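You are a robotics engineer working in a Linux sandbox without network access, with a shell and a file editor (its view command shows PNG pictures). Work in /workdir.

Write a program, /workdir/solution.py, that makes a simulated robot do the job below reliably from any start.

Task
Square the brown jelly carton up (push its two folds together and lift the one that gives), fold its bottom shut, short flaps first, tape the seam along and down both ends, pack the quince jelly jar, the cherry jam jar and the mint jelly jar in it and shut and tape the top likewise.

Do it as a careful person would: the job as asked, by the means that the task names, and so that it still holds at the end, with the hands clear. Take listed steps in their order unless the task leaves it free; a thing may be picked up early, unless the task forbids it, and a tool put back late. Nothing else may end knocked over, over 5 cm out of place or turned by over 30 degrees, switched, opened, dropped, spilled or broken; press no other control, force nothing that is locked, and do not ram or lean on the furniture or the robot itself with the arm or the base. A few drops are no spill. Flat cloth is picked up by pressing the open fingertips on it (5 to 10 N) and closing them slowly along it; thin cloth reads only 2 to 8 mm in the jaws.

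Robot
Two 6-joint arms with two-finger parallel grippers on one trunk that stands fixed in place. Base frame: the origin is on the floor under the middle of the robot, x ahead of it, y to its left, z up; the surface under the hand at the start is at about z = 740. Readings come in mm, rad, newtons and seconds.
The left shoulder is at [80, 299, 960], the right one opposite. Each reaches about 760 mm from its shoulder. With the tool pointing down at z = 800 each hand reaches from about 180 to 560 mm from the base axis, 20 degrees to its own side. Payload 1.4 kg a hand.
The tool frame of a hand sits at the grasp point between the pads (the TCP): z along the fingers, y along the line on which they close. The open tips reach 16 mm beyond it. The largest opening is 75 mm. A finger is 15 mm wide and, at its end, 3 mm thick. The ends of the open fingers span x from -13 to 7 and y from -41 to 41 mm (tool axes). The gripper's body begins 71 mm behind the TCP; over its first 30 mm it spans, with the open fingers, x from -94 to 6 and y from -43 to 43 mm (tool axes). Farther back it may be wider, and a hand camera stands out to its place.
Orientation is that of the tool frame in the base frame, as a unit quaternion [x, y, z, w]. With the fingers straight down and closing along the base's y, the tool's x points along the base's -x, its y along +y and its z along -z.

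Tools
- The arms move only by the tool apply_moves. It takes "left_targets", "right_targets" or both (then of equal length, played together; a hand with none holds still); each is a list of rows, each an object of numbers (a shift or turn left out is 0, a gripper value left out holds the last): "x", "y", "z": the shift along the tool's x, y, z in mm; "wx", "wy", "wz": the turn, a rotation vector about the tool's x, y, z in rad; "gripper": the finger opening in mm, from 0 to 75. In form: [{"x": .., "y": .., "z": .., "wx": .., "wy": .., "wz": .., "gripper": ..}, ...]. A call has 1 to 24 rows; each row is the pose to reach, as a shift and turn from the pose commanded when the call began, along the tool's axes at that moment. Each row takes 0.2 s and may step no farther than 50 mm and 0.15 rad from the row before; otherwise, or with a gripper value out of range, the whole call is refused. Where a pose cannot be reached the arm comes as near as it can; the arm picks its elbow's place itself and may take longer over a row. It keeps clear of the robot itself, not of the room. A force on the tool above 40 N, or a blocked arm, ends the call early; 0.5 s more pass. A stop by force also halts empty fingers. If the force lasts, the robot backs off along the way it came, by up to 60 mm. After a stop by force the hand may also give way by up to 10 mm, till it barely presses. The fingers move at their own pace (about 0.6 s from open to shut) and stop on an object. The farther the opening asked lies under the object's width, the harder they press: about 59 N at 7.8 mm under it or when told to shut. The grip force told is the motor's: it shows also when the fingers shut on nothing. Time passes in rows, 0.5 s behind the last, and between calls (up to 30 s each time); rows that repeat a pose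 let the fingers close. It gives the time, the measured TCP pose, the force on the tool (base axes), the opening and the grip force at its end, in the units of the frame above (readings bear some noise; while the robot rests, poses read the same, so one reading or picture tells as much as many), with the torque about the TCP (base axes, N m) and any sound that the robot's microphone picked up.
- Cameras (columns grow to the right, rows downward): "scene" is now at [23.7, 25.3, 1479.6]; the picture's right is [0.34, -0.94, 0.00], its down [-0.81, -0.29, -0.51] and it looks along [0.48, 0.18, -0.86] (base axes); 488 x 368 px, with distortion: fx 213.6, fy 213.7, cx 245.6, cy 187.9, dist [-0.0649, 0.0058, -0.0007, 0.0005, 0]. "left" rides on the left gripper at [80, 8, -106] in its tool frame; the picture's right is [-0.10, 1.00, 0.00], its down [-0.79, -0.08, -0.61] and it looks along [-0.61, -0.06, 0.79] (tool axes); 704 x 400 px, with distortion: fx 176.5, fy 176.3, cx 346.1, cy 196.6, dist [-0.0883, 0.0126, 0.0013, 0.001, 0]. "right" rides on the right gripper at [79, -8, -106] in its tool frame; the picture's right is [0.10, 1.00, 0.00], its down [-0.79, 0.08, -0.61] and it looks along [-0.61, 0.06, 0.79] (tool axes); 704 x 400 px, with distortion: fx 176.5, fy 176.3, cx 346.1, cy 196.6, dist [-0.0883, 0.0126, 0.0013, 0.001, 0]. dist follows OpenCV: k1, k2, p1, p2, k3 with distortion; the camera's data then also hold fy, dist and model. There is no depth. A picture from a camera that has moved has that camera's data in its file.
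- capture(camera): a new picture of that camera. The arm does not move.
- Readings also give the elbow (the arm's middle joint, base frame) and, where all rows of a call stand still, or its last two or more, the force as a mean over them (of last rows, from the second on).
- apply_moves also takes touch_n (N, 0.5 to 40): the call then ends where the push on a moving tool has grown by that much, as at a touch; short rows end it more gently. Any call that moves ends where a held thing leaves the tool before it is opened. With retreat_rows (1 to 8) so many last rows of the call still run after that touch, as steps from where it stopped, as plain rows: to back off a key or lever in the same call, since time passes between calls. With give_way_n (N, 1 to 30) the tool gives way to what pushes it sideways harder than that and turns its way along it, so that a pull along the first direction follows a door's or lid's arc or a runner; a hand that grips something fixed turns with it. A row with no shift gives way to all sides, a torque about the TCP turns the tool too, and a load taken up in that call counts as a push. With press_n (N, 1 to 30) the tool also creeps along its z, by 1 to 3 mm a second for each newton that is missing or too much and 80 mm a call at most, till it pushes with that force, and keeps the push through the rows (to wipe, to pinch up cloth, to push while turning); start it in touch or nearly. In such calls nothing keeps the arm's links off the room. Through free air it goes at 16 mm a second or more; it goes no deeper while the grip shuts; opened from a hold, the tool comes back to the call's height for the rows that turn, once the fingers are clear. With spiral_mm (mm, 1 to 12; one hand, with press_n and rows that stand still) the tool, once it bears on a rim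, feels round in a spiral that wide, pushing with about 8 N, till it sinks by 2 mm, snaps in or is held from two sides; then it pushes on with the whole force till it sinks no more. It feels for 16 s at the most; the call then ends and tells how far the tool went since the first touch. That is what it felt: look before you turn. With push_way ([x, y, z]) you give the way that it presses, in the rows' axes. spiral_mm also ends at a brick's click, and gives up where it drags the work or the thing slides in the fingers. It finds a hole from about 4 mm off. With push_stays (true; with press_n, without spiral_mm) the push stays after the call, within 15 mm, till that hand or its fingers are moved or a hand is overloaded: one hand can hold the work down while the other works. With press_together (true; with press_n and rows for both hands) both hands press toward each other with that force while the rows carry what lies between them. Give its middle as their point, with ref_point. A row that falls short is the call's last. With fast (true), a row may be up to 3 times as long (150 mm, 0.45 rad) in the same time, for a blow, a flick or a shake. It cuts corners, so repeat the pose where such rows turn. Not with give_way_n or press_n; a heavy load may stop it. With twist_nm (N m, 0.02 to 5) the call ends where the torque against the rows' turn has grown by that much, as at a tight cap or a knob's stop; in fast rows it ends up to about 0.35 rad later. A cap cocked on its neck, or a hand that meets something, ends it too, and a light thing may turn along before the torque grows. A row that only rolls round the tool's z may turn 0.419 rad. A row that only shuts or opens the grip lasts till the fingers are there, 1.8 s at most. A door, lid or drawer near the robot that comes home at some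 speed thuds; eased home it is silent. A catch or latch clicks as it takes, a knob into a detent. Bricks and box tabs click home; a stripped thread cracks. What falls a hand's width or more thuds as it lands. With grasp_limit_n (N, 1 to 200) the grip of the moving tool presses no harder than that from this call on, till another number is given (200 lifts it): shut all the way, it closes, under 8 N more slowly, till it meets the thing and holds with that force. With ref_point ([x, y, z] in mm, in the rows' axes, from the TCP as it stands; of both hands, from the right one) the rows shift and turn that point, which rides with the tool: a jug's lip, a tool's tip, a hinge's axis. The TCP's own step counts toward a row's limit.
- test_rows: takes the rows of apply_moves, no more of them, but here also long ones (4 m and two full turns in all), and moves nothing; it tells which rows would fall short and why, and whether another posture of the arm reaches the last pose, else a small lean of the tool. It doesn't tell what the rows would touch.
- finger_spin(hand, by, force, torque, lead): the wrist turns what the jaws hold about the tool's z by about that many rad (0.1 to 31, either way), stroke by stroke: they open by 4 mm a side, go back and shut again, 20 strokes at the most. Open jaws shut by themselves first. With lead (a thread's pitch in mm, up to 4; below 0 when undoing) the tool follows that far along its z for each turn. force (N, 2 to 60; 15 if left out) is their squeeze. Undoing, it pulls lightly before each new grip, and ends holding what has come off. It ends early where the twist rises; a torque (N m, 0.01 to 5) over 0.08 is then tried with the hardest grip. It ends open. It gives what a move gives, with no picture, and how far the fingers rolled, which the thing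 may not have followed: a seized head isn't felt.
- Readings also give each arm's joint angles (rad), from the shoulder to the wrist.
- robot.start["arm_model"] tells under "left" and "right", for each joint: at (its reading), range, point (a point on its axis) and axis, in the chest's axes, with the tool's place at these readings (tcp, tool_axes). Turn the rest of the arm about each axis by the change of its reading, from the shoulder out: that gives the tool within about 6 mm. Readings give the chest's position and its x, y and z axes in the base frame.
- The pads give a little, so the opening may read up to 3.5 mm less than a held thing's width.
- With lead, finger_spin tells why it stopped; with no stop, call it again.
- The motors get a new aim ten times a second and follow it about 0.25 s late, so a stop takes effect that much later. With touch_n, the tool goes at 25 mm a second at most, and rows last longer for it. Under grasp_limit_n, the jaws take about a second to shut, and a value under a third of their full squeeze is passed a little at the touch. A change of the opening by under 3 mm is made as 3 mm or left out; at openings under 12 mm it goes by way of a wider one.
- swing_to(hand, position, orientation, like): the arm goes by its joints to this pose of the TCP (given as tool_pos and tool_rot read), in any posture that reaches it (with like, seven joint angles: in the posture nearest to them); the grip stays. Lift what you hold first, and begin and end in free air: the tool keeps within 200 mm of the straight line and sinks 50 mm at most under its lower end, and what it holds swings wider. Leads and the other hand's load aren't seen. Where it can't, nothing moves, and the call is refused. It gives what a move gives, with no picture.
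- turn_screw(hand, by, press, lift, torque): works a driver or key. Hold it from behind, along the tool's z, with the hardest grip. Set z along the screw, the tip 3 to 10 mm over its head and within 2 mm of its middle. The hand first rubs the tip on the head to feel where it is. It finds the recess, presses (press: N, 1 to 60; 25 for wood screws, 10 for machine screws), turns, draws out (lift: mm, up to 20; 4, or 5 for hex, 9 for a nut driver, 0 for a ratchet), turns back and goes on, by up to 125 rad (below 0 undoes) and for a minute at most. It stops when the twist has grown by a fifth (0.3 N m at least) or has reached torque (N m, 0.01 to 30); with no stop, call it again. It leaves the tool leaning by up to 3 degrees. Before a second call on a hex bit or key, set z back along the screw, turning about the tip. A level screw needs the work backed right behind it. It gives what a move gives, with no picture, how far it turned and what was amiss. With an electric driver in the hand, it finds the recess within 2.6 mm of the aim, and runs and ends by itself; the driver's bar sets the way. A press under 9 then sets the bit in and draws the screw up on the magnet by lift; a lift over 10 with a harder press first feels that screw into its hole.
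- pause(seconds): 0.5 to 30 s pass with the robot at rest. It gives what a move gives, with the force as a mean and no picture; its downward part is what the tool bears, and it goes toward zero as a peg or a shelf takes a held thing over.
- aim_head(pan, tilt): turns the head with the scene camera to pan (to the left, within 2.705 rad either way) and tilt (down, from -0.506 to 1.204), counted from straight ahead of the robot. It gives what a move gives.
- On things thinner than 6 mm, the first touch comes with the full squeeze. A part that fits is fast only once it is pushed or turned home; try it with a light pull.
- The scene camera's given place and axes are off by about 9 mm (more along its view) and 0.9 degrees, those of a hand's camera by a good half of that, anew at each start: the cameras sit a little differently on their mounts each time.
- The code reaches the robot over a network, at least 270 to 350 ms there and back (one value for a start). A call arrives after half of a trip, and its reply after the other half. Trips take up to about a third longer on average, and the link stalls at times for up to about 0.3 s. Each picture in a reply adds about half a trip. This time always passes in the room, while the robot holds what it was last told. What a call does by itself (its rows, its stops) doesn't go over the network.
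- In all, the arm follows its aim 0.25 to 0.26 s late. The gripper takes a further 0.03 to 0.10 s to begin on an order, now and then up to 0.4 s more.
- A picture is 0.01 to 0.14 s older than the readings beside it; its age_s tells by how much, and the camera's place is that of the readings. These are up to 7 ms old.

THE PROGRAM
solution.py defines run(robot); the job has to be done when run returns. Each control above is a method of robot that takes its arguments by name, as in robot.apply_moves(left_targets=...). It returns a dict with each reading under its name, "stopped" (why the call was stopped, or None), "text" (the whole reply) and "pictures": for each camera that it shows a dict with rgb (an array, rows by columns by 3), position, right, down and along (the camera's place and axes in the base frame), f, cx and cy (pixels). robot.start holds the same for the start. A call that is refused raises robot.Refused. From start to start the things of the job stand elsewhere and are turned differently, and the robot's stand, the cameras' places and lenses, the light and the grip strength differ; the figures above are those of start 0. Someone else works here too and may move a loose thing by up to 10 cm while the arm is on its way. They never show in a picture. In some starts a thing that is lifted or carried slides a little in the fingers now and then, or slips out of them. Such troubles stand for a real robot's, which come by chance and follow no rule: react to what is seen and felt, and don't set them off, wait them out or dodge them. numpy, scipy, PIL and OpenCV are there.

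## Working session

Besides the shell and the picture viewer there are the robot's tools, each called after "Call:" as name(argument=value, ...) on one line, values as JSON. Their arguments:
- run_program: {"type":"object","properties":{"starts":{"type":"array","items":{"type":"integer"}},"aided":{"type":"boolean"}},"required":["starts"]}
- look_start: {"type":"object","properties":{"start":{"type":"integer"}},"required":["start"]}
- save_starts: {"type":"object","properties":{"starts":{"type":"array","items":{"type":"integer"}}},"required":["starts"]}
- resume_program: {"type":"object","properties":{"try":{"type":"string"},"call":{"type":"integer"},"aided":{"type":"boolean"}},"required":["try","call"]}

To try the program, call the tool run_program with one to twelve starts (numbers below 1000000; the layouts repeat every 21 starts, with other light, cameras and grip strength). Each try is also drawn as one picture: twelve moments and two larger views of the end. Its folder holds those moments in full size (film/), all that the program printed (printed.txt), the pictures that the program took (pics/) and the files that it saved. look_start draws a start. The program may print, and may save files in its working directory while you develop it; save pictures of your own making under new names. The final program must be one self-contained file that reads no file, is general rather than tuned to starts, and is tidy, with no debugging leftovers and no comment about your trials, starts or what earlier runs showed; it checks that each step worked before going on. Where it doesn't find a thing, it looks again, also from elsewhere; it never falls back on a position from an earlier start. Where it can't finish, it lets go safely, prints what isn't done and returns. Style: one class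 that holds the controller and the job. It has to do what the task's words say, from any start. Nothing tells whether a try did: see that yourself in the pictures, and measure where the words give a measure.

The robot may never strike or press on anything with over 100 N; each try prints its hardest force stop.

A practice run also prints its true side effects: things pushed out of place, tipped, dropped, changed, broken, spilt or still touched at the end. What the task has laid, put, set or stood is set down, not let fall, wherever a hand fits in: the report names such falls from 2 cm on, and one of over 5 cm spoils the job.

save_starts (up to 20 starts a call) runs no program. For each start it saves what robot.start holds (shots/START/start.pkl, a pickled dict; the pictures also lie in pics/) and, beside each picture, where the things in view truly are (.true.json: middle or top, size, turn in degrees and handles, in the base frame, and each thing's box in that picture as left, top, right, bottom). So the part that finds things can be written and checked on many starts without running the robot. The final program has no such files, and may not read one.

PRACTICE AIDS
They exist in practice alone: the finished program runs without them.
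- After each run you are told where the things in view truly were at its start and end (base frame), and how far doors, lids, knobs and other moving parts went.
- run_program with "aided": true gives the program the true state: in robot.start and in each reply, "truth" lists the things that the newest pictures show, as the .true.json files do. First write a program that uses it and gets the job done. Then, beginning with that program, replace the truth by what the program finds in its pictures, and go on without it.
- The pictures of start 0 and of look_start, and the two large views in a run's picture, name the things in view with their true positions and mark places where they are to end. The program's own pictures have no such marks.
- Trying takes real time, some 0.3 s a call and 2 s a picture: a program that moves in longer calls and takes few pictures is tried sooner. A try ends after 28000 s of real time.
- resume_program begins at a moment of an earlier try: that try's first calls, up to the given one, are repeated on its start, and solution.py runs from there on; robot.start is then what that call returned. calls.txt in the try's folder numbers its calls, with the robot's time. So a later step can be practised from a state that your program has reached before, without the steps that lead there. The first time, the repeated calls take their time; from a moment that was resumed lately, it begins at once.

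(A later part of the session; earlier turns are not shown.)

```bash
cd /workdir && cat src/c_ways.py && sed -n 1,300p src/d_job.py
```

```text
# ---------------------------------------------------------------- ways of the hands

def fingertip(tip, R, grip=0, force=NONE):
    return Way(tip - 16 * R[:, 2], R, grip, force)


def leaning(toward, slope):
    """Tool axes that lean toward a level direction, with the camera behind and the jaws side by side."""
    return frame(lean(toward, slope), cross(UP, toward))


def edgewise(toward, slope, camera):
    """Tool axes that lean toward a level direction, with the camera beside and one jaw over the other."""
    return frame(lean(toward, slope), cross(lean(toward, slope), camera))


def backed(way, up, back=0):
    """The way raised and drawn back along the fingers, without its force."""
    return way._replace(p=way.p + up * UP - back * way.R[:, 2], force=NONE)


def between(start, end, share):
    """The pose and the forces on the hand part of the way from one way to another."""
    R = start.R @ rodrigues(share * rotvec(start.R.T @ end.R))
    forces = [(start.point, (share - 1) * start.force), (end.point, -share * end.force)]
    return start.p + share * (end.p - start.p), R, forces


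def row_count(hand, start, end):
    """How many rows a straight move of the joints needs."""
    p, R = chain(hand, np.linspace(start, end, 13))[:2]
    return max(1, int(np.ceil(12 * max(norm(np.diff(p, axis=0)).max() / 45, angle_between(R[1:], R[:-1]).max() / 0.135))))


def clamp(middle, inward, reach, roll, tilt, grip, force=0):
    """Both hands pointing at each other across the carton, rolled about that line and tilted off it."""
    down, ways = turn(inward, -roll) @ -UP, {}
    for hand in HANDS:
        push = SIDE[hand] * inward
        z = push * cos(tilt) + down * sin(tilt)
        ways[hand] = fingertip(middle - reach * push, frame(z, cross(z, down)), grip, force * push)
    return ways


def hinged(hinge, inward, angle, radius, out=0):
    """A fingertip's place on the outside of a flap, the direction up the flap, and that out of it."""
    along, outward = UP * cos(angle) + inward * sin(angle), UP * sin(angle) - inward * cos(angle)
    return hinge + radius * along + (3.5 + out) * outward, along, outward


def gun_grip(place, slope, camera_ahead):
    """A hold on the handle, in the gun's own axes."""
    return Way(vec(place, HANDLE[1], -5), frame(lean(EX, slope), -EY if camera_ahead else EY), 60)


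def on_gun(at, axes, grip):
    return grip._replace(p=at + axes @ grip.p, R=axes @ grip.R)


def rolling_axes(along, tilt):
    """Axes of the gun when it stands on its roller, tilted toward the way that it goes."""
    x, y = lean(-along, tilt), UP * sin(tilt) - along * cos(tilt)
    return np.column_stack([x, y, cross(x, y)])


def jar_balls(at):
    return vec(*[(*at[:2], TABLE + height, 34) for height in (20, 52)])


def gun_balls(at, axes):
    return np.c_[at + GUN_BALLS[:, :3] @ axes.T, GUN_BALLS[:, 3]]


def ball_distance(balls, points):
    return (norm(points[..., None, :] - balls[:, :3]) - balls[:, 3]).min(-1)


# ---------------------------------------------------------------- the job

PARK = {hand: Way(vec(280, 430 * SIDE[hand], 1000), leaning(EX, 0)) for hand in HANDS}
HEAD_POLE = vec(*[(0, 0, z, 50) for z in range(900, 1500, 60)])
LEVERS = vec(450, 400, 350, 250, 200, 150)      # mm / rad, to compare the lengths of moves
FRICTION = vec(0.4, 0.5, 0.5, 0.2, 0.07, 0.07)  # N m, of the joints
GRID = plan_view(vec(500, 0), 800, 10, TABLE)
TAPING_GRIP = gun_grip(-50, 20, True)
# Each jar's place along and across the carton and the fingers' lean. One end stays free for its flap to dip into.
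SLOTS = {'quince': (76, -23, 10), 'cherry': (46, 24, 4), 'mint': (-4, -18, 0)}
# Angle and push on the left and on the right short flap. They are bent well past level, as they spring back.
FOLD = [(a, push, a, push) for a, push in ((0, 0), (10, 2), (20, 4), (35, 5), (50, 5), (70, 5), (90, 5))]
CREASE = {'stilted': [(a, 3.5, a, 3.5) for a in (110, 125, 140, 150)],
          'upright': [(98, 6, 100, 5)] + [(98, 12, a, 5) for a in (105, 120, 135, 148)]}
# The roller's place along the seam and above the carton, the gun's tilt, and its push along the seam and down.
RUN_UP = [(-150, -60, -8, 0, 0), (-140, -60, -8, 0, 0), (-132, -60, -8, 0, 0)]
FIRST_END = [(-125, -60, -8, 1, 0), (-125, -60, -8, 5, 0), (-125, -8, -8, 5, 0), (-125, -6, -8, 0, 0),
             (-128, 18, -6, 0, 0), (-102, 18, 0, 0, 0), (-102, 13, 0, 0, 1), (-102, 13, 0, 0, 5), (-48, 13, 5, 0, 5)]
SEAM = [(-20, 13, 12, 0, 5), (10, 13, 22, 0, 5), (50, 13, 35, 0, 5), (85, 13, 46, 0, 5), (106, 13, 52, 0, 5),
        (107, 13, 52, 0, 0), (110, 17, 54, 0, 0)]
OVER_EDGE = [(133, 15, 54, 0, 0), (133, -14, 54, 0, 0), (125, -14, 54, -1, 0)]
LAST_END = [(125, -14, 54, -5, 0), (125, -62, 54, -5, 0), (125, -62, 46, -5, 0), (125, -62, 40, -5, 0)]


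class CartonPacker:
    """Controls the arms and does the job. A step that goes wrong raises RuntimeError and is begun again."""

    def __init__(self, robot):
        self.robot, self.reading = robot, robot.start
        self.random = np.random.default_rng(0)
        self.estimate, self.covariance = np.zeros(len(SPREAD)), np.diag(SPREAD ** 2)
        self.mounts = {'scene': (NONE, np.eye(3))}
        for hand in HANDS:
            view, (p, R) = make_view(robot.start['pictures'][hand]), chain(hand, self.joints(hand))[:2]
            self.mounts[hand] = (view.eye - p) @ R, R.T @ view.axes
        self.held = dict.fromkeys(HANDS)
        self.command, self.goal, self.bias, self.in_step = {}, {}, {}, {}
        self.rest()
        self.stance, self.guesses = 'lying', []
        self.floor = JAR_TOP + 15
        self.site = self.table = self.free = self.gun = self.gun_home = self.gun_stand = None
        self.jars, self.packed, self.tries = {}, [], 0

    # ------------------------------------------------------------ moving

    def joints(self, hand):
        return np.delete(self.reading[hand + '_joint angles'], 2).astype(float)

    def opening(self, hand):
        return self.reading[hand + '_grip_width']

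    def errors(self, hand):
        return self.estimate[PARTS[hand]]

    def loads(self, hand):
        return self.held[hand].loads if self.held[hand] else []

    def balls(self, hand, q, opening):
        held = self.held[hand].balls if self.held[hand] else ()
        return arm_balls(true_chain(hand, self.errors(hand), q, self.loads(hand)), opening, held)

    def solve(self, hand, p, R, forces=()):
        return true_solve(hand, self.errors(hand), p, R, [*self.loads(hand), *forces])

    def rest(self, hands=HANDS):
        """Takes the measured poses for the commanded ones, as the robot does when it stops."""
        for hand in hands:
            self.command[hand], self.bias[hand], self.in_step[hand] = self.joints(hand), np.zeros(6), False
            self.goal[hand] = Way(*true_chain(hand, self.errors(hand), self.joints(hand), self.loads(hand))[:2])

    def aim(self, hand, q, forces=()):
        """The command under which the soft joints come to these angles."""
        lag = torques(hand, q, [*self.loads(hand), *forces]) / STIFFNESS
        return np.clip(q - lag + self.bias[hand], LOWER + 0.01, UPPER - 0.01)

    def play(self, tracks, **options):
        """Runs through each hand's list of joint commands and openings."""
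        rows, last = {hand: [] for hand in tracks}, dict(self.command)
        for points in zip(*tracks.values()):
            count = max(row_count(hand, last[hand], q) for hand, (q, _) in zip(tracks, points))
            for hand, (q, grip) in zip(tracks, points):
                rows[hand] += [(angles, grip) for angles in np.linspace(last[hand], q, count + 1)[1:]]
                last[hand] = q
        for first in range(0, max(map(len, rows.values())), 20):
            targets = {}
            for hand in rows:
                p0, R0 = chain(hand, self.command[hand])[:2]
                targets[hand + '_targets'] = listed = []
                for self.command[hand], grip in rows[hand][first:first + 20]:
                    p, R = chain(hand, self.command[hand])[:2]
                    row = dict(zip(('x', 'y', 'z', 'wx', 'wy', 'wz'), np.r_[(p - p0) @ R0, rotvec(R0.T @ R)].tolist()))
                    listed.append(row if grip is None else dict(row, gripper=float(grip)))
            self.reading = self.robot.apply_moves(**targets, **options)
            if self.reading['stopped'] or 'out of reach' in self.reading['text']:
                self.rest(HANDS if self.reading['stopped'] else rows)
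                raise RuntimeError(self.reading['stopped'] or 'a pose was out of reach')

    def move(self, *stages, step=36, swing=0.12, **options):
        """Moves in straight lines through stages, each of which gives a way for the same hands."""
        tracks, last = {hand: [] for hand in stages[0]}, self.goal
        for stage in stages:
            count = max(max(norm(way.p - last[hand].p) / step, angle_between(way.R, last[hand].R) / swing, 1)
                        for hand, way in stage.items())
            for share, hand in product(np.linspace(0, 1, int(np.ceil(count)) + 1)[1:], stage):
                p, R, forces = between(last[hand], stage[hand], share)
                q, margin = self.solve(hand, p, R, forces)
                if margin < -0.1:
                    raise RuntimeError('a pose is out of reach')
                tracks[hand].append((self.aim(hand, q, forces), stage[hand].grip))
            last = stage
        self.goal.update(last)
        self.play(tracks, **options)

    def follow(self, hand, *ways, **options):
        self.move(*[{hand: way} for way in ways], **options)

    def settle(self, hand):
        """Takes out most of the lag that friction has left."""
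        self.bias[hand] += 0.7 * (self.solve(hand, *self.goal[hand][:2])[0] - self.joints(hand))
        self.follow(hand, self.goal[hand])

    def felt(self, hand, point=TIP):
        """Where a point of the hand is, given the force on it that the joints' lag shows."""
        q, loads = self.joints(hand), self.loads(hand)
        torque = STIFFNESS * (q - self.command[hand]) - torques(hand, q, loads)
        slopes = np.array([torques(hand, q, [(point, axis)]) / FRICTION for axis in np.eye(3)])
        force = np.linalg.lstsq(slopes.T, torque / FRICTION, rcond=None)[0]
        p, R = true_chain(hand, self.errors(hand), q, [*loads, (point, force)])[:2]
        return p + R @ point

    # ------------------------------------------------------------ finding a free path

    def things(self, skip=None):
        """Balls that cover the loose things on the table."""
        balls = [HEAD_POLE] + [jar_balls(at) for name, at in self.jars.items() if name != skip]
        return np.concatenate(balls + ([gun_balls(*self.gun)] if self.gun and skip != 'gun' else []))

    def clearance(self, hand, q, opening, skip=None):
        """The least distance from the arm at these joint angles to anything else."""
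        centres, radii = self.balls(hand, q, opening)
        other = np.column_stack(self.balls(OTHER[hand], self.joints(OTHER[hand]), self.opening(OTHER[hand])))
        x, y, z = np.moveaxis(centres, -1, 0)
        gaps = [z - self.floor, ball_distance(self.things(skip), centres), ball_distance(other, centres) - 10]
        if skip != 'carton':
            gaps.append(panel_distance(self.panels(), centres))
        gaps.append(np.maximum(560 - np.abs(y), 0 if self.table is None else self.on_map(self.table, centres)))
        gaps = np.min(gaps, 0) - radii
        base = np.hypot(np.maximum(x - 130, 0), np.maximum(z - 900, 0)) - radii
        own = norm(centres[..., :-8, None, :] - centres[..., None, -3:, :]) - radii[:-8, None] - radii[-3:]
        return np.min([gaps.min(-1), base[..., :-4].min(-1), own.min((-1, -2))], 0)

    def room(self, hand, options, skip=None):
        """For each list of ways, how far it keeps from things and, at 100 mm a rad, from the joints' limits."""
        q, margin = self.solve(hand, *(np.array([[way[k] for way in ways] for ways in options]) for k in (0, 1)))
        room = 100 * margin.min(1)
        if (room > 0).any():
            clearance = self.clearance(hand, q[room > 0], options[0][0].grip, skip).min(1)
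            room[room > 0] = np.minimum(room[room > 0], 2 * clearance + 10)
        return room

    def route(self, hand, start, end, opening):
        """Joint angles to pass through from start to end: the shortest free path among nodes scattered near both."""
        ends = np.array([start, end])
        p, R = chain(hand, ends)[:2]
        near = np.minimum(self.clearance(hand, ends, opening), 15) - 3
        nodes = [ends, [solve(hand, *PARK[hand][:2])[0]]]
        for up, back, out in product((0, 60, 130), (0, 70), (0, 120)):
            nodes.append(solve(hand, p + up * UP - back * R[..., 2] + out * SIDE[hand] * EY, R)[0])
        nodes = np.concatenate(nodes)
        swung = np.c_[nodes[np.arange(len(nodes)) % 2 ^ 1, 0], nodes[:, 1:]]
        nodes = np.r_[nodes, swung, np.tile(nodes, (4, 1)) + self.random.normal(0, 0.25, (4 * len(nodes), 6))]

        def free(q):
            away = norm(((q[:, None] - ends) * LEVERS))
            return self.clearance(hand, q, opening) > np.minimum((near + 0.1 * away).min(1), 15)

        usable = free(nodes) & (nodes > LOWER + 0.05).all(1) & (nodes < UPPER - 0.05).all(1) & (nodes[:, 2] > 0.45)
        nodes = np.r_[ends, nodes[2:][usable[2:]]]
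        lengths, checked = norm((nodes[:, None] - nodes) * LEVERS) + 60, set()
        for _ in range(1500):
            before, path = dijkstra(lengths, indices=0, return_predecessors=True)[1], [1]
            while path[0] > 0:
                path.insert(0, before[path[0]])
            if path[0] < 0:
                break
            for a, b in set(zip(path, path[1:])) - checked:
                if not free(np.linspace(nodes[a], nodes[b], int(lengths[a, b] / 20))).all():
                    lengths[a, b] = lengths[b, a] = np.inf
                    break
                checked.add((a, b))
            else:
                return nodes[path[1:]]
        raise RuntimeError('there is no free path')

    def travel(self, hand, way):
        """Goes through free air to a way."""
        start = self.solve(hand, *self.goal[hand][:2])[0]
        end, margin = self.solve(hand, way.p, way.R)
        if margin < -0.1:
            raise RuntimeError('a pose is out of reach')
        nodes = self.route(hand, start, end, max(self.opening(hand), way.grip or 0))
        self.goal[hand], self.bias[hand] = way, np.zeros(6)
        self.play({hand: [(self.aim(hand, q), way.grip) for q in nodes]})

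    def park(self, *hands):
        """Takes the hands out of the way, and there renews a commanded pose that a stop has left uncertain."""
        for hand in hands or HANDS:
            if norm(self.goal[hand].p - PARK[hand].p) > 1:
                self.travel(hand, PARK[hand])
            if not self.in_step[hand]:
                p, R = chain(hand, self.command[hand])[:2]
                self.reading = self.robot.swing_to(hand=hand, position=p.tolist(),
                                                   orientation=Rotation.from_matrix(R).as_quat().tolist())
                self.in_step[hand] = True

    # ------------------------------------------------------------ holding things

    def pick(self, hand, way, squeeze, width, balls, weight, balance):
        """Goes to a grip, closes on a thing of the given width and lifts it."""
        self.follow(hand, backed(way, 12), step=25)
        self.settle(hand)
        self.follow(hand, way, step=12)
        self.follow(hand, *[way._replace(grip=0)] * 2, grasp_limit_n=squeeze)
        if abs(self.opening(hand) - width) > 5:
            raise RuntimeError('the grip missed')
        self.held[hand] = SimpleNamespace(origin=way, balls=np.c_[(balls[:, :3] - way.p) @ way.R, balls[:, 3]],
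                                          loads=[((balance - way.p) @ way.R, -weight * UP)])
        self.follow(hand, backed(way._replace(grip=None), 35), step=15)

    def release(self, hand, way):
        """Lets the held thing down the last bit of the way and opens."""
        self.follow(hand, backed(way._replace(grip=None), 14), step=15)
        self.held[hand].loads = []
        self.follow(hand, way._replace(grip=None), step=6)
        self.follow(hand, way, way, grasp_limit_n=200)
        self.held[hand] = None

    def put(self, hand, way):
        self.travel(hand, backed(way._replace(grip=None), 35))
        self.release(hand, way)
        self.follow(hand, backed(way, 25, 65))

    def withdraw(self):
        """Puts back what is held, and takes the hands off whatever they touch."""
        for hand in HANDS:
            if self.opening(hand) < 10:
                self.held[hand] = None
        self.move({hand: backed(self.goal[hand], 0) for hand in HANDS})
        for hand in sorted(HANDS, key=lambda hand: self.held[hand] is not None):
            if self.held[hand]:
                self.put(hand, self.held[hand].origin)
            elif self.clearance(hand, self.joints(hand), self.opening(hand)) < 10:
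                way = self.goal[hand]._replace(grip=min(75, self.opening(hand) + 15))
                self.follow(hand, way, backed(way, 10, 50), step=20, grasp_limit_n=200)
        self.park()

    # ------------------------------------------------------------ looking

    def look(self, name):
        if name != 'scene':
            self.reading = self.robot.pause(seconds=0.5)
        view = make_view(self.robot.capture(camera=name)['pictures'][name])
        view.name, view.mount, view.told = name, self.mounts[name], (view.eye, view.axes)
        view.arms = {hand: (self.joints(hand), self.opening(hand)) for hand in HANDS}
        if name != 'scene':
            view.q, view.loads = self.joints(name), self.loads(name)
        return self.placed(view)

    def placed(self, view):
        """The view with its camera, and the parts of the robot that may be in its way, as now calibrated."""
        place_camera(view, self.estimate)
        balls = np.concatenate([np.column_stack(self.balls(hand, *view.arms[hand]))[:8 if hand == view.name else None]
                                for hand in HANDS])
        view.balls = balls[:, :3], balls[:, 3]
        return view

    def viewpoints(self, hand, target, count):
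        """Well spread ways from which the hand's camera sees the target, in an order that keeps the moves short."""
        q = self.random.uniform((-0.6, -0.3, 0.7, -1.35, 0.3, -1.85), (1.3, 1.1, 2.4, 1.35, 2.8, 1.85), (40000, 6))
        p, R = true_chain(hand, self.errors(hand), q)[:2]
        eye = p + R @ self.mounts[hand][0]
        good = (dot(unit(target - eye), R[..., 2]) > cos(22)) & (eye[:, 2] > 920) & (norm(target - eye) < 480)
        good &= (p[:, 2] > 880) & (SIDE[hand] * p[:, 1] > -120)
        good[good] = self.clearance(hand, q[good], 75) > 25
        if not good.any():
            raise RuntimeError('there is no place to look from')
        q, p, R, chosen = q[good], p[good], R[good], [0]
        while len(chosen) < count:
            chosen.append(norm(q[:, None] - q[chosen]).min(1).argmax())
        last = self.joints(hand)
        while chosen:
            k = chosen.pop(norm((q[chosen] - last) * LEVERS).argmin())
            last = q[k]
            yield Way(p[k], R[k], 75)

    def views(self, target):
        """Views from the parked robot, and after them, for as long as more are asked for, from elsewhere."""
        self.park()
```

```bash
cd /workdir && sed -n 300,460p src/d_job.py && sed -n 1,250p src/e_steps.py
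```

```text
        self.park()
        for name in ('scene', *HANDS):
            yield self.look(name)
        for hand in HANDS:
            for way in self.viewpoints(hand, level(target, TABLE) + 120 * SIDE[hand] * EY, 3):
                self.travel(hand, way)
                yield self.look(hand)
            yield self.look('scene')
            self.park(hand)

    @property
    def carton(self):
        return self.estimate[CARTON]

    def panels(self):
        return carton_panels(self.stance, self.carton)

    def carton_frame(self):
        """The carton's middle, and the level directions along and across it."""
        return carton_middle(self.stance, self.carton), heading(self.carton[2]), heading(self.carton[2] + 90)

    def expect(self, stance, state):
        """Believes the carton to be in a new state. The old one stays a guess until it has been seen."""
        self.guesses.append((self.stance, self.carton))
        self.stance, self.estimate[CARTON] = stance, state

    def fit(self, view, stance, state):
        estimate, spread = self.estimate.copy(), np.zeros(len(SPREAD))
        flat = stance == 'lying' and state[WALL_ANGLE] < 5
        estimate[CARTON], spread[CARTON] = state, np.r_[15, 15, 5, 0.3 if flat else 5, np.full(8, 0 if flat else 3)]
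        estimate, _, share = refine(self.placed(view), stance, estimate, np.diag(spread ** 2))
        return share, stance, estimate[CARTON]

    def measure(self, view):
        """The best fit of the carton to a view, looked for farther off if it isn't where it is thought to be."""
        fits = [self.fit(view, self.stance, self.carton)]
        if fits[0][0] < 0.75:
            blob, turns = carton_blob(self.placed(view)), np.arange(-90, 90, 10)[:, None] * (np.arange(12) == 2)
            for stance, state in [(self.stance, self.carton), *self.guesses]:
                laid = max((overlay(view, blob, stance, state + by) for by in turns), key=lambda found: found[0])[1]
                fits += [self.fit(view, stance, guess) for guess in (state, laid)]
        return max(fits, key=lambda fit: fit[0])

    def locate(self):
        """Measures the carton with the scene camera; failing that, with the hands parked and from elsewhere."""
        share, stance, state = self.measure(self.look('scene'))
        views = self.views(self.carton)
        while share < 0.6:
            view = next(views, None)
            if view is None:
                raise RuntimeError('the carton is not to be seen')
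            share, stance, state = self.measure(view)
        self.stance, self.estimate[CARTON], self.guesses = stance, state, []

    def confirm(self):
        """Makes sure that the carton has stayed put while the hands came."""
        share, _, state = self.measure(self.look('scene'))
        if share > 0.5 and (norm(state[:2] - self.carton[:2]) > 8 or abs(state[2] - self.carton[2]) > 4):
            self.estimate[CARTON] = state
            raise RuntimeError('the carton has moved')

    def find_flat_carton(self):
        """Finds the flat carton, and by its slots which way round it lies."""
        self.park()
        self.reading = self.robot.aim_head(pan=0, tilt=1.0)
        self.estimate[CARTON] = np.r_[450, 0, -90, 2, np.zeros(8)]
        self.locate()
        view, turned = self.look('scene'), self.carton + 180 * (np.arange(12) == 2)
        if slot_depth(view, turned) > slot_depth(view, self.carton):
            self.estimate[CARTON] = turned
            self.locate()

    def calibrate(self):
        """Finds the errors of arms and cameras from many views of the flat carton."""
        for hand in HANDS:
            self.locate()
            views = [self.look('scene')]
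            for way in self.viewpoints(hand, carton_middle('lying', self.carton), 7):
                self.travel(hand, way)
                views.append(self.look(hand))
            self.park(hand)
            self.confirm()
            before, covariance, fitting = self.estimate, self.covariance.copy(), 0
            covariance[CARTON] = covariance[:, CARTON] = 0
            covariance[CARTON[:4], CARTON[:4]] = vec(20, 20, 6, 0.3) ** 2
            for view in views:
                *update, share = refine(self.placed(view), 'lying', self.estimate, covariance)
                if share > 0.55:
                    (self.estimate, covariance), fitting = update, fitting + 1
            if fitting < 6:
                self.estimate = before
                raise RuntimeError('the views of the carton disagree')
            self.covariance = covariance
            self.follow(hand, PARK[hand])

    def on_map(self, image, points):
        cells = np.clip(np.round((points - GRID[0, 0]) / 10).astype(int), 0, len(GRID) - 1)
        return image[cells[..., 0], cells[..., 1]]

    def survey(self):
        """Maps the table, finds the things on it, and chooses places for the work and for the gun."""
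        views = self.views(self.carton)
        bare = np.any([bare_table(next(views), GRID) for _ in range(3)], 0) & (GRID[..., 0] > 180)
        bare = cv2.morphologyEx(bare.astype(np.uint8), cv2.MORPH_OPEN, np.ones((5, 5), np.uint8))
        covered = panel_distance(self.panels(), GRID) < 30
        labels = cv2.connectedComponents(bare | covered)[1]
        bare = (bare > 0) & (labels == self.on_map(labels, level(self.carton, TABLE)))
        if not bare.any():
            raise RuntimeError('the table is not to be seen')
        hull = cv2.fillConvexPoly(np.zeros(bare.shape, np.uint8), cv2.convexHull(np.argwhere(bare)[:, ::-1]), 1)
        self.table = 10 * cv2.distanceTransform(hull, cv2.DIST_L2, 5)
        self.find_jars()
        self.find_gun()
        covered |= ball_distance(self.things(), GRID + 25 * UP) < 40
        self.free = 10 * cv2.distanceTransform(hull & (bare | covered), cv2.DIST_L2, 5)
        sites = GRID[self.table >= min(125, self.table.max())]
        self.site = sites[norm(sites - vec(390, 0, TABLE)).argmin()] - vec(390, 0, TABLE)
        self.floor, self.gun_home = TABLE, self.gun

    def find_jars(self):
        """Finds the jars that aren't packed; tells them apart at first by colour, later by where they last were."""
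        names, finds = [name for name in SLOTS if name not in self.packed], []
        for count, view in enumerate(self.views(vec(450, 0))):
            for jar in find_jars(view, vec(480, 0), 650):
                if self.on_map(self.table, jar.at) > 15 and panel_distance(self.panels(), jar.at - 30 * UP) > 24:
                    if norm(jar.at[:2] - FOOT['left' if jar.at[1] > 0 else 'right'][:2]) < 800:
                        finds.append(jar)
            groups, left = [], sorted(finds, key=lambda jar: -jar.score)
            while left:
                groups.append([jar for jar in left if norm(jar.at - left[0].at) < 35])
                left = [jar for jar in left if norm(jar.at - left[0].at) >= 35]
            groups = sorted((g for g in groups if len(g) > 1), key=lambda g: -sum(jar.score for jar in g))[:len(names)]
            if count >= 2 and len(groups) == len(names):
                break
        else:
            raise RuntimeError('a jar is not to be seen')
        places = np.array([np.median([jar.at for jar in group], 0) for group in groups])
        if self.jars:
            costs = norm(np.array([self.jars[name] for name in names])[:, None] - places)
        else:
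            green, orange = np.array([np.median([(jar.green, jar.orange) for jar in group], 0) for group in groups]).T
            costs = np.array([-orange, 0 * orange, -1e4 * green])
        self.jars = dict(zip(names, places[linear_sum_assignment(costs)[1]]))
        self.park()

    def find_gun(self):
        for view in self.views(vec(500, -300)):
            guns = find_gun(view, vec(550, -250), 600)
            if guns:
                gun = max(guns, key=lambda gun: gun.score)
                self.gun = gun.at, gun.axes
                return self.park()
        raise RuntimeError('the tape gun is not to be seen')

    # ------------------------------------------------------------ jars

    def grasp(self, hand, at, slope, height, skip=None):
        """The best way to grip a jar standing there with the fingers leaning so, and the room that it leaves."""
        outward, turns = bearing(at - FOOT[hand]), np.arange(-100, 101, 20)
        ways = [Way(level(at, height), leaning(heading(outward + by), slope), 75) for by in turns]
        rooms = self.room(hand, [[way, backed(way, 35), backed(way, 25, 65)] for way in ways], skip)
        k = np.argmax(np.minimum(rooms, 30) - np.abs(turns) / 30)
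        return ways[k], rooms[k]

    def take_jar(self, hand, name, way):
        """Looks at the jar again from just short of the grip, and picks it up."""
        self.travel(hand, backed(way, 25, 65))
        others = [at for other, at in self.jars.items() if other != name]
        for camera in (hand, 'scene') if way.R[2, 2] < -0.8 else ('scene',):
            seen = [jar.at for jar in find_jars(self.look(camera), way.p, 60)
                    if norm((jar.at - way.p)[:2]) < 20 and all(norm(jar.at - at) > 40 for at in others)]
            if seen:
                break
        else:
            raise RuntimeError('the jar is not where it was')
        at = self.jars[name] = seen[0]
        self.pick(hand, way._replace(p=level(at, way.p[2])), 35, 52, jar_balls(at), JAR_WEIGHT, at - 38 * UP)

    def shift_jar(self, name, costs):
        """Carries a jar to the cheapest free cell of the map that a hand can take it to."""
        at = self.jars[name]
        taken = ball_distance(self.things(name), GRID + 30 * UP) < 62
        taken |= (panel_distance(self.panels(), GRID + 30 * UP) < 60) | (self.free < 50)
        costs = np.where(taken, np.inf, costs + 0.1 * norm(GRID - at))[::2, ::2]
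        grips = [(hand, slope, TABLE + 45 + slope / 5) for slope in (0, 20, 35, 48, 58) for hand in HANDS]
        grips = [(grip, way) for grip in grips for way, room in [self.grasp(grip[0], at, *grip[1:], name)] if room > 8]
        for k in np.argsort(costs, None)[:np.isfinite(costs).sum()]:
            spot = GRID[::2, ::2].reshape(-1, 3)[k]
            for (hand, slope, height), way in grips:
                if abs(norm((spot - FOOT[hand])[:2]) - 330 - 4.5 * slope) < 150:
                    end, room = self.grasp(hand, spot, slope, height, name)
                    if room > 12:
                        self.take_jar(hand, name, way)
                        del self.jars[name]
                        try:
                            return self.put(hand, end)
                        finally:
                            self.jars[name] = level(spot, JAR_TOP)
        raise RuntimeError('there is nowhere to put a jar')

    def in_the_way(self, points):
        """How deep points lie in the space that hands and carton sweep, or that is kept for the gun."""
        x, y, _ = np.moveaxis(points - self.site, -1, 0)
        depth = np.minimum(np.minimum(620 - x, x - 200), np.minimum(450 - y, y + 400))
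        for pose in (self.gun_home, self.gun_stand):
            depth = np.maximum(depth, 60 - ball_distance(gun_balls(*pose), points * [1, 1, 0] + GUN_HEIGHT * UP))
        return depth

    def clear_jars(self):
        """Takes the jars out of the way of the work, the flat carton's way to its place included."""
        states = [self.carton]
        while self.stance == 'lying' and self.carton[WALL_ANGLE] < 5 and self.next_slide(states[-1]).any():
            states += list(states[-1] + np.linspace(0.25, 1, 4)[:, None] * self.next_slide(states[-1]))

        def depth(points):
            swept = np.min([panel_distance(carton_panels(self.stance, state), points) for state in states], 0)
            return np.maximum(self.in_the_way(points), 55 - swept)

        far = np.min([norm((GRID - FOOT[hand])[..., :2]) for hand in HANDS], 0)
        costs = np.where(depth(GRID) > -15, 1e4 + depth(GRID), 0) + np.maximum(far - 380, 0)
        for _ in range(3 * len(SLOTS)):
            names = [name for name, at in self.jars.items() if depth(level(at, TABLE)) > 0]
            if not names:
                return
            self.shift_jar(max(names, key=lambda name: -self.on_map(far, self.jars[name])), costs)
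            self.park()
        raise RuntimeError('the jars stay in the way')

    def pack(self, name):
        """Stands a jar in the carton; one that is far off is first brought nearer."""
        along, across, slope = SLOTS[name]
        self.park()
        self.locate()
        self.find_jars()
        for _ in range(3):
            (way, room), hand = max(((self.grasp(hand, self.jars[name], -slope, JAR_TOP - 4, name), hand)
                                     for hand in HANDS), key=lambda found: found[0][1])
            if room > 10:
                break
            far = np.min([norm((GRID - FOOT[hand])[..., :2]) for hand in HANDS], 0)
            self.shift_jar(name, np.maximum(far - 360, 0) + 1e3 * (panel_distance(self.panels(), GRID) < 130))
            self.park()
        else:
            raise RuntimeError('a jar is out of reach')
        middle, d, i = self.carton_frame()

        def inside(place, z, slope, grip=None):
            return Way(level(middle + place * d + across * i, z), leaning(-d, -slope), grip)

        self.take_jar(hand, name, way)
        origin = self.jars.pop(name)
        try:
            self.travel(hand, inside(10, 1003, -18))
            self.confirm()
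            first = min(along, 62) if not 0 < along < 60 else 15
            self.follow(hand, inside(15, 940, -5), inside(first, 900, slope), step=25)
            self.settle(hand)
            self.follow(hand, inside(first, 828, slope), inside(along, 828, slope), step=18)
            self.release(hand, inside(along, 814 if along > 0 else 811, slope, 61))
        except RuntimeError:
            self.jars[name] = origin
            raise
        self.packed.append(name)
        self.follow(hand, inside(along, 880, slope), inside(10, 960, -12), inside(10, 1000, -18), step=30)

    # ------------------------------------------------------------ squaring up

    def next_slide(self, state):
        """The next change that takes the flat carton toward its place: first shifts, then turns."""
        miss = np.r_[self.site[:2] + (418, -28) - state[:2], wrap(-90 - state[2]), np.zeros(9)]
        if norm(miss[:2]) < 12 and abs(miss[2]) < 4:
            return 0 * miss
        miss[2] = np.clip(miss[2], -70, 70) if norm(miss[:2]) < 70 else 0
        return miss

    def slide(self):
        """Slides the flat carton to its place under a hand's open fingertips."""
        for _ in range(7):
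            self.locate()
            self.find_jars()
            self.clear_jars()
            change = self.next_slide(self.carton)
            if not change.any():
                return
            plans = []
            for hand, place, toward, slope in product(HANDS, (-100, 0, 100), range(0, 360, 30), (0, 15, 30)):
                ways = [fingertip(level(state, TABLE + 8) + place * heading(state[2]),
                                  leaning(heading(state[2] + toward), slope), 75, -12 * UP)
                        for state in self.carton + np.linspace(0, 1, 6)[:, None] * change]
                plans.append((hand, abs(place) / 20 + slope / 5, [backed(ways[0], 50), *ways, backed(ways[-1], 50)]))
            hand, ways = self.best(plans)
            self.travel(hand, ways[0])
            self.confirm()
            self.follow(hand, backed(ways[1], 12))
            self.follow(hand, backed(ways[1], 0), ways[1], step=4)
            self.follow(hand, *ways[2:-1], step=14, swing=0.07)
            self.follow(hand, backed(ways[-2], 0), ways[-1])
            self.expect('lying', self.carton + change)
            self.park()
        raise RuntimeError('the flat carton does not slide to its place')

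    def best(self, plans, skip='carton'):
        """Of plans, each a hand, a cost and ways, the cheapest that leaves enough room."""
        rated = []
        for hand in {plan[0] for plan in plans}:
            own = [plan for plan in plans if plan[0] == hand]
            rooms = self.room(hand, [ways for _, _, ways in own], skip)
            rated += [(min(room, 40) - cost, hand, ways) for room, (_, cost, ways) in zip(rooms, own) if room > 0]
        if not rated:
            raise RuntimeError('no hand reaches there')
        return max(rated, key=lambda plan: plan[0])[1:]

    def approach(self, ways):
        """Brings both hands to their first ways, and looks whether the carton is still there."""
        for hand in HANDS:
            self.travel(hand, ways[hand])
        self.confirm()

    def sheared(self, angle):
        """The lying carton's state if its walls are turned to this angle and the lowest stays put."""
        state = self.carton
        state[:2] += 75 * (cos(angle) - cos(state[WALL_ANGLE])) * heading(state[2])[:2]
        state[WALL_ANGLE] = angle
        return state

    def lower_folds(self):
        """The left and the right edge of the wall that the carton lies on, and the direction between them."""
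        u = heading(self.carton[2])
        middle = carton_middle('lying', self.sheared(0)) - 75 * u
        return middle - 110 * u, middle + 110 * u, u

    def pop_open(self):
        """Pushes the two folds together and lifts the one that gives."""
        self.park()
        self.locate()
        if self.carton[WALL_ANGLE] > 25:
            return
        if self.carton[WALL_ANGLE] < 5:
            self.slide()
        left, right, u = self.lower_folds()
        camera, start = cross(u, UP), self.carton[WALL_ANGLE]

        def folds(angle, push, radius=151, out=1, gap=0):
            tip = hinged(right, -u, angle - 90, radius + gap, out - 3.5)[0]
            return {'left': fingertip(left - (1 + gap) * u - 2 * UP, edgewise(u, 50, camera), 0, push * u - 2 * UP),
                    'right': fingertip(tip, edgewise(-u, 50, camera), 0, -push * u)}

        self.approach({hand: backed(way, 40) for hand, way in folds(start, 0, gap=18).items()})
        self.move({hand: backed(way, 0) for hand, way in folds(start - 0.5, 0, gap=18).items()}, step=8)
        most = 18 + 3 * self.tries
        self.move(folds(start - 0.5, 0), folds(start - 0.5, 3), folds(start - 0.5, 10), step=6)
        self.move(*[folds(max(angle, start), push) for angle, push in (
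            (6, 12), (6, 15), (6, most), (7, most), (8, most), (10, most - 1), (15, most - 3), (22, 12), (32, 9))],
            folds(45, 6, 148, 3), folds(55, 4, 145, 4), folds(70, 3, 140, 5), step=15)
        self.move(folds(55, 0, 140, 10), folds(42, 0, 140, 45))
        self.guesses += [('lying', self.sheared(angle)) for angle in (15, 60)]
        self.expect('lying', self.sheared(42))
        self.move({hand: backed(way, 30, 40) for hand, way in self.goal.items()})
        self.park()
        self.locate()
        if self.carton[WALL_ANGLE] < 25:
            raise RuntimeError('the carton stays flat')

    def square_up(self):
        """Bends the walls well past square, the upper fold between the jaws, so that they spring back to square."""
        self.park()
        self.locate()
        start = self.carton[WALL_ANGLE]
        if start > 80:
            return
        left, right, u = self.lower_folds()
        camera = cross(u, UP)

        def fork(angle, down=0, over=0, out=0):
            _, along, outward = hinged(right, -u, angle - 90, 0)
            tip = right + 150 * along + (3 / sin(angle / 2) - 12 / np.tan(np.radians(angle / 2)) + out) * unit(along + u)
            return fingertip(tip, edgewise(-u, min(62, 90 - angle / 2), camera), 24, -down * along - over * outward)

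        def stop(back, up, slope=58):
            return fingertip(left - back * u + up * UP, edgewise(u, slope, camera))

        self.approach({'left': stop(25, 35), 'right': fork(start, out=55)})
        self.move({'left': stop(14, 0), 'right': fork(start, out=20)}, {'left': stop(4, 0), 'right': fork(start)}, step=10)
        self.follow('right', *[fork(a, 1, min(3, 1 + (a - start) / 20)) for a in np.linspace(start, 80, 6)],
                    *[fork(a, 4, 3) for a in (90, 98, 106)])
        self.follow('left', stop(105, 25), stop(200, 70, 35))
        most = min(146 + 4 * self.tries, 154)
        self.follow('right', *[fork(a, 3.5, np.interp(a, [114, 146], [3, 5.5])) for a in np.linspace(114, most, 6)])
        self.follow('right', *[fork(a, 2, (a - 90) / 20) for a in (130, 120, 110, 100, 90)], fork(88), fork(86, out=50))
        self.guesses += [('lying', self.sheared(angle)) for angle in (60, 75)]
        self.expect('lying', self.sheared(86))
        self.park()
        self.locate()
        if self.carton[WALL_ANGLE] < 80:
            raise RuntimeError('the carton springs back')

    # ------------------------------------------------------------ turning and moving the carton

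    def tip_over(self, inward, reach, grip, roll, start, top, end):
        """Takes the carton between the open hands and turns its top away from the robot by a quarter."""
        def hold(at, share=0, gap=0, force=8, line=-EY):
            angle = roll + 90 * share
            tilt = min(18, np.degrees(np.arcsin(min(1, 0.225 / abs(cos(angle))))))
```

```bash
cd /workdir && sed -n 250,560p src/e_steps.py
```

```text
            tilt = min(18, np.degrees(np.arcsin(min(1, 0.225 / abs(cos(angle))))))
            return clamp(at, line, reach + gap, angle, tilt + gap / 3, grip, force)

        self.approach(hold(start + 15 * UP, 0, 28, 0, inward))
        self.move(*[hold(start, 0, gap, force, inward) for gap, force in ((22, 0), (0, 0), (0, 8))], step=10)
        above = vec(start[0], end[1], top)
        self.move(hold(start + 10 * UP, line=inward), hold(above),
                  *[hold(above + share * (level(end, top) - above), share) for share in np.linspace(0, 1, 16)[1:]],
                  hold(end + 15 * UP, 1), step=15)
        self.move(hold(end - 2 * UP, 1), step=4)
        self.move(hold(end, 1, 0, 0), hold(end, 1, 8, 0), hold(end, 0.85, 26, 0), step=10)

    def stand_up(self):
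        """Stands the square carton on its top flaps, bottom up."""
        self.locate()
        if self.stance == 'lying':
            middle, d, _ = self.carton_frame()
            end = self.site + vec(390, 0, 866)
            self.tip_over(d, 114, 60, -55, middle, 905, end)
            self.expect('stilted', np.r_[end[:2], 90, 90, np.zeros(8)])
            self.park()
            self.locate()
        if self.stance != 'stilted':
            raise RuntimeError('the carton has not turned')

    def drag(self, x, y, yaw):
        """Pinches a long flap's edge and draws the standing carton to a place."""
        for _ in range(4):
            self.park()
            self.locate()
            change = np.r_[self.site[:2] + (x, y) - self.carton[:2], yaw - self.carton[2], np.zeros(9)]
            if norm(change[:2]) < 14 and abs(change[2]) < 5:
                return
            height, plans = STANCES[self.stance][1] + LONG_HINGE + FLAP - 23, []
            for hand, flap, place, slope, way_round in product(HANDS, (1, -1), (-60, 0, 60), (-15, 0, 15, 30), (1, -1)):
                ways = [Way(level(state, height) + flap * HALF_WIDTH * heading(state[2] + 90) + place * heading(state[2]),
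                            leaning(way_round * heading(state[2]), slope), 45)
                        for state in self.carton + np.linspace(0, 1, 7)[:, None] * change]
                plans.append((hand, abs(place) / 20, [backed(ways[0], 55), *ways, backed(ways[-1], 55)]))
            hand, ways = self.best(plans)
            self.travel(hand, ways[0])
            self.confirm()
            self.follow(hand, ways[1])
            self.follow(hand, *[ways[1]._replace(grip=0)] * 2, grasp_limit_n=30)
            self.expect(self.stance, self.carton + change)
            self.follow(hand, *[backed(way, 3)._replace(grip=0) for way in ways[1:-1]], ways[-2]._replace(grip=0),
                        step=18, swing=0.08)
            self.follow(hand, ways[-2], ways[-2], ways[-1], grasp_limit_n=200)
        raise RuntimeError('the carton does not follow to its place')

    def turn_upright(self):
        """Turns the carton in two quarter turns onto its taped bottom."""
        self.park()
        self.locate()
        if self.stance == 'stilted':
            if abs(self.carton[2] - 180) > 6:
                middle = carton_middle(self.stance, self.carton)
                self.approach(clamp(middle + 20 * UP, -EY, 150, 0, 27, 75))
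                self.move(*[clamp(middle, -EY, reach, 0, 27, 75, force)
                            for reach, force in ((132, 0), (82, 0), (82, 3), (82, 3), (82, 0), (110, 0))], step=10)
                self.expect('stilted', np.r_[self.carton[:2], 180, self.carton[3:]])
                self.locate()
            middle, _, i = self.carton_frame()
            end = self.site + vec(420, 0, 853)
            self.tip_over(i, 80, 40, -50, middle, 925, end)
            self.expect('on end', np.r_[end[:2], -90, 90, np.zeros(4), np.full(4, 90)])
            self.locate()
        if self.stance == 'on end':
            middle, d, i = self.carton_frame()
            end = self.site + vec(345, 0, 806)
            self.tip_over(d, 80, 40, -42, middle - 14 * i, 885, end)
            self.expect('upright', np.r_[end[:2], 180, 90, np.full(4, 90), np.zeros(4)])
            self.park()
            self.locate()
        if self.stance != 'upright':
            raise RuntimeError('the carton has not turned')

    # ------------------------------------------------------------ flaps

    def read_flaps(self, flaps, least, most):
        view = self.look('scene')
        for flap in flaps:
            self.estimate[CARTON[8 + flap]] = flap_angle(view, self.stance, self.carton, flap, least, most)
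        return self.carton[8:][list(flaps)]

    def fold_short_flaps(self):
        self.drag(395, 0, 90)
        middle, d, _ = self.carton_frame()

        def push(left, left_force, right, right_force, out=0):
            ways = {}
            for hand, angle, force in (('left', left, left_force), ('right', right, right_force)):
                inward = -SIDE[hand] * d
                tip, _, outward = hinged(middle + SHORT_HINGE * UP - HALF_LENGTH * inward, inward, angle, 55, out)
                slope = np.interp(angle, [0, 90, 98, 150], [60, 45, 35, 20])
                ways[hand] = fingertip(tip, leaning(inward, slope), 20, -force * outward)
            return ways

        start, crease = self.carton[[9, 11]], CREASE[self.stance]
        self.approach(push(start[0], 0, start[1], 0, 45))
        self.move(push(start[0], 0, start[1], 0, 15), *[push(*row) for row in FOLD + crease if row[0] >= start.min()])
        self.reading = self.robot.pause(seconds=5)
        self.move(*[push(*row) for row in crease[::-1]], *[push(a, 0, a, 0) for a in (80, 60, 45)], push(45, 0, 45, 0, 40))
        self.estimate[CARTON[[9, 11]]] = 90 if self.stance == 'stilted' else 62, 90
        self.park()
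        self.locate()
        if (self.read_flaps((1, 3), 0, 110) < (76 if self.stance == 'stilted' else 45, 76)).any():
            raise RuntimeError('a short flap springs back')

    def long_flap(self, hand):
        """A hand's work on the long flap on its side: its push is corrected by how far the fingertip lags."""
        middle, d, i = self.carton_frame()
        inward = SIDE[hand] * i
        hinge = middle + LONG_HINGE * UP - HALF_WIDTH * inward + (50 if hand == 'right' and self.packed else 35) * d
        return SimpleNamespace(hand=hand, hinge=hinge, inward=inward, toward=heading(-65 * SIDE[hand]), push=0, pull=0)

    def on_flap(self, flap, angle, out=0, force=None):
        flap.tip, flap.along, flap.outward = hinged(flap.hinge, flap.inward, angle, 55, out)
        if force is None:
            force = NONE if out else flap.pull * flap.along - (7.7 * min(angle / 21, 1) + flap.push) * flap.outward
        return fingertip(flap.tip, leaning(flap.toward, np.interp(angle, [0, 90], [70, 52])), 0, force)

    def fold_long(self, flaps, beside=lambda angle: {}):
        """Folds long flaps level; beside gives the way of a hand that meanwhile holds something down."""
        self.move({flap.hand: self.on_flap(flap, 0, 8) for flap in flaps})
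        for angle in (0, 8, 16, 26, 38, 50, 62, 74, 85):
            self.move({**{flap.hand: self.on_flap(flap, angle) for flap in flaps}, **beside(angle)})
            for flap in flaps:
                lag = flap.tip - self.felt(flap.hand)
                flap.push = np.clip(flap.push - 0.18 * lag @ flap.outward, -3, 5)
                flap.pull = np.clip(flap.pull + 0.18 * lag @ flap.along, -1.2, 1.2)
        self.move({flap.hand: self.on_flap(flap, 90, force=-9 * UP) for flap in flaps})

    def fold_in_turn(self, left, right):
        """Folds the long flaps one by one, as the near short flap has to be held down on the jars."""
        middle, d, i = self.carton_frame()

        def near(angle, force=0, out=0, sideways=0):
            tip, _, outward = hinged(middle + SHORT_HINGE * UP + HALF_LENGTH * d - 30 * i, -d, angle, 34, out)
            return fingertip(tip, leaning(-d, np.interp(angle, [55, 90], [35, 15])), 0, sideways * i - force * outward)

        def brace(angle):
            return 4 * min(1, angle / 16) * cos(angle)

        def holding(angle):
            slope, force = (np.interp(angle, [50, 74], ends) for ends in ((33, 52), (20, 9)))
            return fingertip(tip, leaning(right.toward, slope), 0, -force * UP - brace(angle) * (angle < 55) * i)

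        self.approach({'left': near(55, 0, 70), 'right': self.on_flap(right, 0, 50)})
        self.follow('left', near(55, 0, 10), near(62, 2), near(75, 6), near(90, 10), near(98, 20), step=12)
        self.fold_long([right], lambda angle: {'left': near(98, 20, 0, brace(angle))})
        tip, outside = self.felt('right'), self.on_flap(left, 0, 50)
        self.follow('left', near(98), near(90, 0, 115), backed(outside, 70), outside)
        self.follow('right', fingertip(tip, leaning(right.toward, 44), 0, -11 * UP), holding(0))
        self.fold_long([left], lambda angle: {'right': holding(angle)})

    def fold_long_flaps(self):
        """Folds both long flaps. The left hand then spreads its fingers over the two, and the right one is free."""
        left, right = map(self.long_flap, HANDS)
        if self.packed:
            self.fold_in_turn(left, right)
        else:
            self.approach({flap.hand: self.on_flap(flap, 0, 40) for flap in (left, right)})
            self.fold_long([left, right])
        tip = self.felt('left')

        def spread(opening, roll, force, shared=0, slope=50):
            R = turn(left.toward, roll) @ leaning(left.toward, slope)
            way = fingertip(tip - opening / 2 * R[:, 1], R, opening, -force * UP)
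            return way._replace(point=TIP + opening / 2 * (1 - shared) * EY)

        self.follow('left', *[spread(opening, -6, 9) for opening in (0, 12, 24, 36, 48, 56, 56)], spread(56, 0, 9),
                    spread(56, 0, 12, 0.7))
        at = self.felt('right')
        self.follow('right', *[fingertip(at - out * right.inward + up * UP, leaning(right.toward, 52))
                               for out, up in ((0, 0), (20, 25), (130, 100))])
        self.follow('left', spread(56, 0, 13, 1, 40), spread(56, 0, 18, 1, 28))
        self.estimate[CARTON[UPPER_FLAPS]] = 90

    # ------------------------------------------------------------ taping

    def choose_gun_stand(self):
        """A pose near the right arm, clear of the work, from which the gun can be taken with the grip for taping."""
        self.gun_stand = self.site + vec(398, -440, GUN_HEIGHT), lying_axes(80)

    def take_gun(self, grip):
        """Looks at the gun again from above the grip, and picks it up."""
        self.travel('right', backed(on_gun(*self.gun, grip), 35, 65))
        handle = self.gun[0] + self.gun[1] @ HANDLE
        for camera in ('right', 'scene'):
            guns = [gun for gun in find_gun(self.look(camera), handle, 90) if gun.axes[2, 2] == self.gun[1][2, 2]]
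            if guns and norm(guns[0].at - self.gun[0]) < 25:
                break
        else:
            raise RuntimeError('the tape gun is not where it was')
        at, axes = self.gun = guns[0].at, guns[0].axes
        self.pick('right', on_gun(at, axes, grip), 200, 22, gun_balls(at, axes), GUN_WEIGHT, at + axes @ GUN_BALANCE)

    def carry_gun(self, at, axes):
        self.find_gun()
        if norm(at - self.gun[0]) < 25 and angle_between(axes, self.gun[1]) < 0.2:
            return
        plans = []
        for place, slope, ahead in product((-50, -75, -100), (-30, -15, 0, 15, 30, 45), (False, True)):
            ways = [on_gun(*pose, gun_grip(place, slope, ahead)) for pose in (self.gun, (at, axes))]
            plans.append(('right', abs(slope) / 5 - place / 10, ways + [backed(way, 35, 65) for way in ways]))
        start, end = self.best(plans, 'gun')[1][:2]
        self.take_gun(start._replace(p=(start.p - self.gun[0]) @ self.gun[1], R=self.gun[1].T @ start.R))
        self.put_gun(end, (at, axes))

    def put_gun(self, way, pose):
        self.gun = None
        try:
            self.put('right', way)
        finally:
            self.gun = pose
        self.park('right')

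    def seal(self):
        """Folds the long flaps, and tapes up the far end, along the seam and down the near end."""
        self.park()
        self.locate()
        self.find_gun()
        middle, d, i = self.carton_frame()
        top, drift = middle + 52 * UP, np.zeros(3)
        lever = (ROLLER - TAPING_GRIP.p) @ TAPING_GRIP.R

        def roll(along, up, tilt, ahead=0, down=0):
            axes = rolling_axes(d, tilt)
            way = on_gun(top + along * d + up * UP + drift - axes @ ROLLER, axes, TAPING_GRIP)
            return way._replace(grip=None, force=ahead * d - down * UP, point=lever)

        def run(rows, steer=False):
            for group in [[row] for row in rows] if steer else [rows]:
                self.follow('right', *[roll(*row) for row in group], step=5, swing=0.06)
                if steer:
                    lag = top + group[0][0] * d + group[0][1] * UP - self.felt('right', lever)
                    drift[:] += 0.6 * np.clip(lag - (lag @ d) * d * bool(group[0][3]), -10, 10)

        def beside(up, force=NONE):
            return fingertip(top + (2.5 + up) * UP - 52 * i + 20 * d, leaning(heading(-105), 45), 0, force)

        self.fold_long_flaps()
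        self.take_gun(TAPING_GRIP)
        origin, self.gun = self.gun, None
        try:
            self.travel('right', roll(-180, -45, -4))
            self.follow('right', roll(-158, -60, -8), step=12)
            run(RUN_UP, True)
            run(FIRST_END)
            held = self.goal['left']
            self.follow('left', backed(held, 0), backed(held, 25), beside(25), beside(2), beside(0, -18 * UP), step=12)
            run(SEAM)
            run(OVER_EDGE, True)
            self.follow('left', beside(0, 3 * d - 19 * UP))
            run(LAST_END)
            for tilt in (34, 28):
                run([(125, -62, tilt, -5, 0)])
            run([(150, -62, 30), (170, -50, 30)])
            self.follow('left', beside(0), beside(30))
            self.park('left')
        except RuntimeError:
            self.gun = origin
            raise
        self.put_gun(on_gun(*origin, TAPING_GRIP), origin)

    # ------------------------------------------------------------ the whole job

    def steps(self):
        return [('find the carton', self.find_flat_carton), ('calibrate', self.calibrate),
                ('find the jars and the tape gun', self.survey), ('find a place for the tape gun', self.choose_gun_stand),
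                ('make room', self.slide), ('calibrate there', self.calibrate),
                ('open the carton', self.pop_open), ('square it up', self.square_up), ('turn it bottom up', self.stand_up),
                ("fold the bottom's short flaps", self.fold_short_flaps), ('set it for taping', self.drag, 437, 10, 150),
                ('lay the tape gun ready', lambda: self.carry_gun(*self.gun_stand)), ('shut and tape the bottom', self.seal),
                ('turn the carton upright', self.turn_upright),
                *[(f'pack the {name} jar', self.pack, name) for name in SLOTS],
                ("fold the top's short flaps", self.fold_short_flaps), ('set it for taping', self.drag, 450, 10, 150),
                ('shut and tape the top', self.seal), ('put the tape gun back', lambda: self.carry_gun(*self.gun_home)),
                ('take the hands clear', self.park)]

    def attempt(self, step, *arguments):
        """Tries a step a few times, and tells what went wrong last if it never works."""
        for self.tries in range(4):
            try:
                step(*arguments)
                return None
            except (RuntimeError, self.robot.Refused) as trouble:
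                last = trouble
            try:
                self.withdraw()
            except (RuntimeError, self.robot.Refused) as trouble:
                last = trouble
        return last

    def work(self):
        steps = self.steps()
        for k, (_, *step) in enumerate(steps):
            trouble = self.attempt(*step)
            if trouble:
                print(f'Gave up, as {trouble}. Not done:', '; '.join(words for words, *_ in steps[k:]))
                return


def run(robot):
    CartonPacker(robot).work()
```

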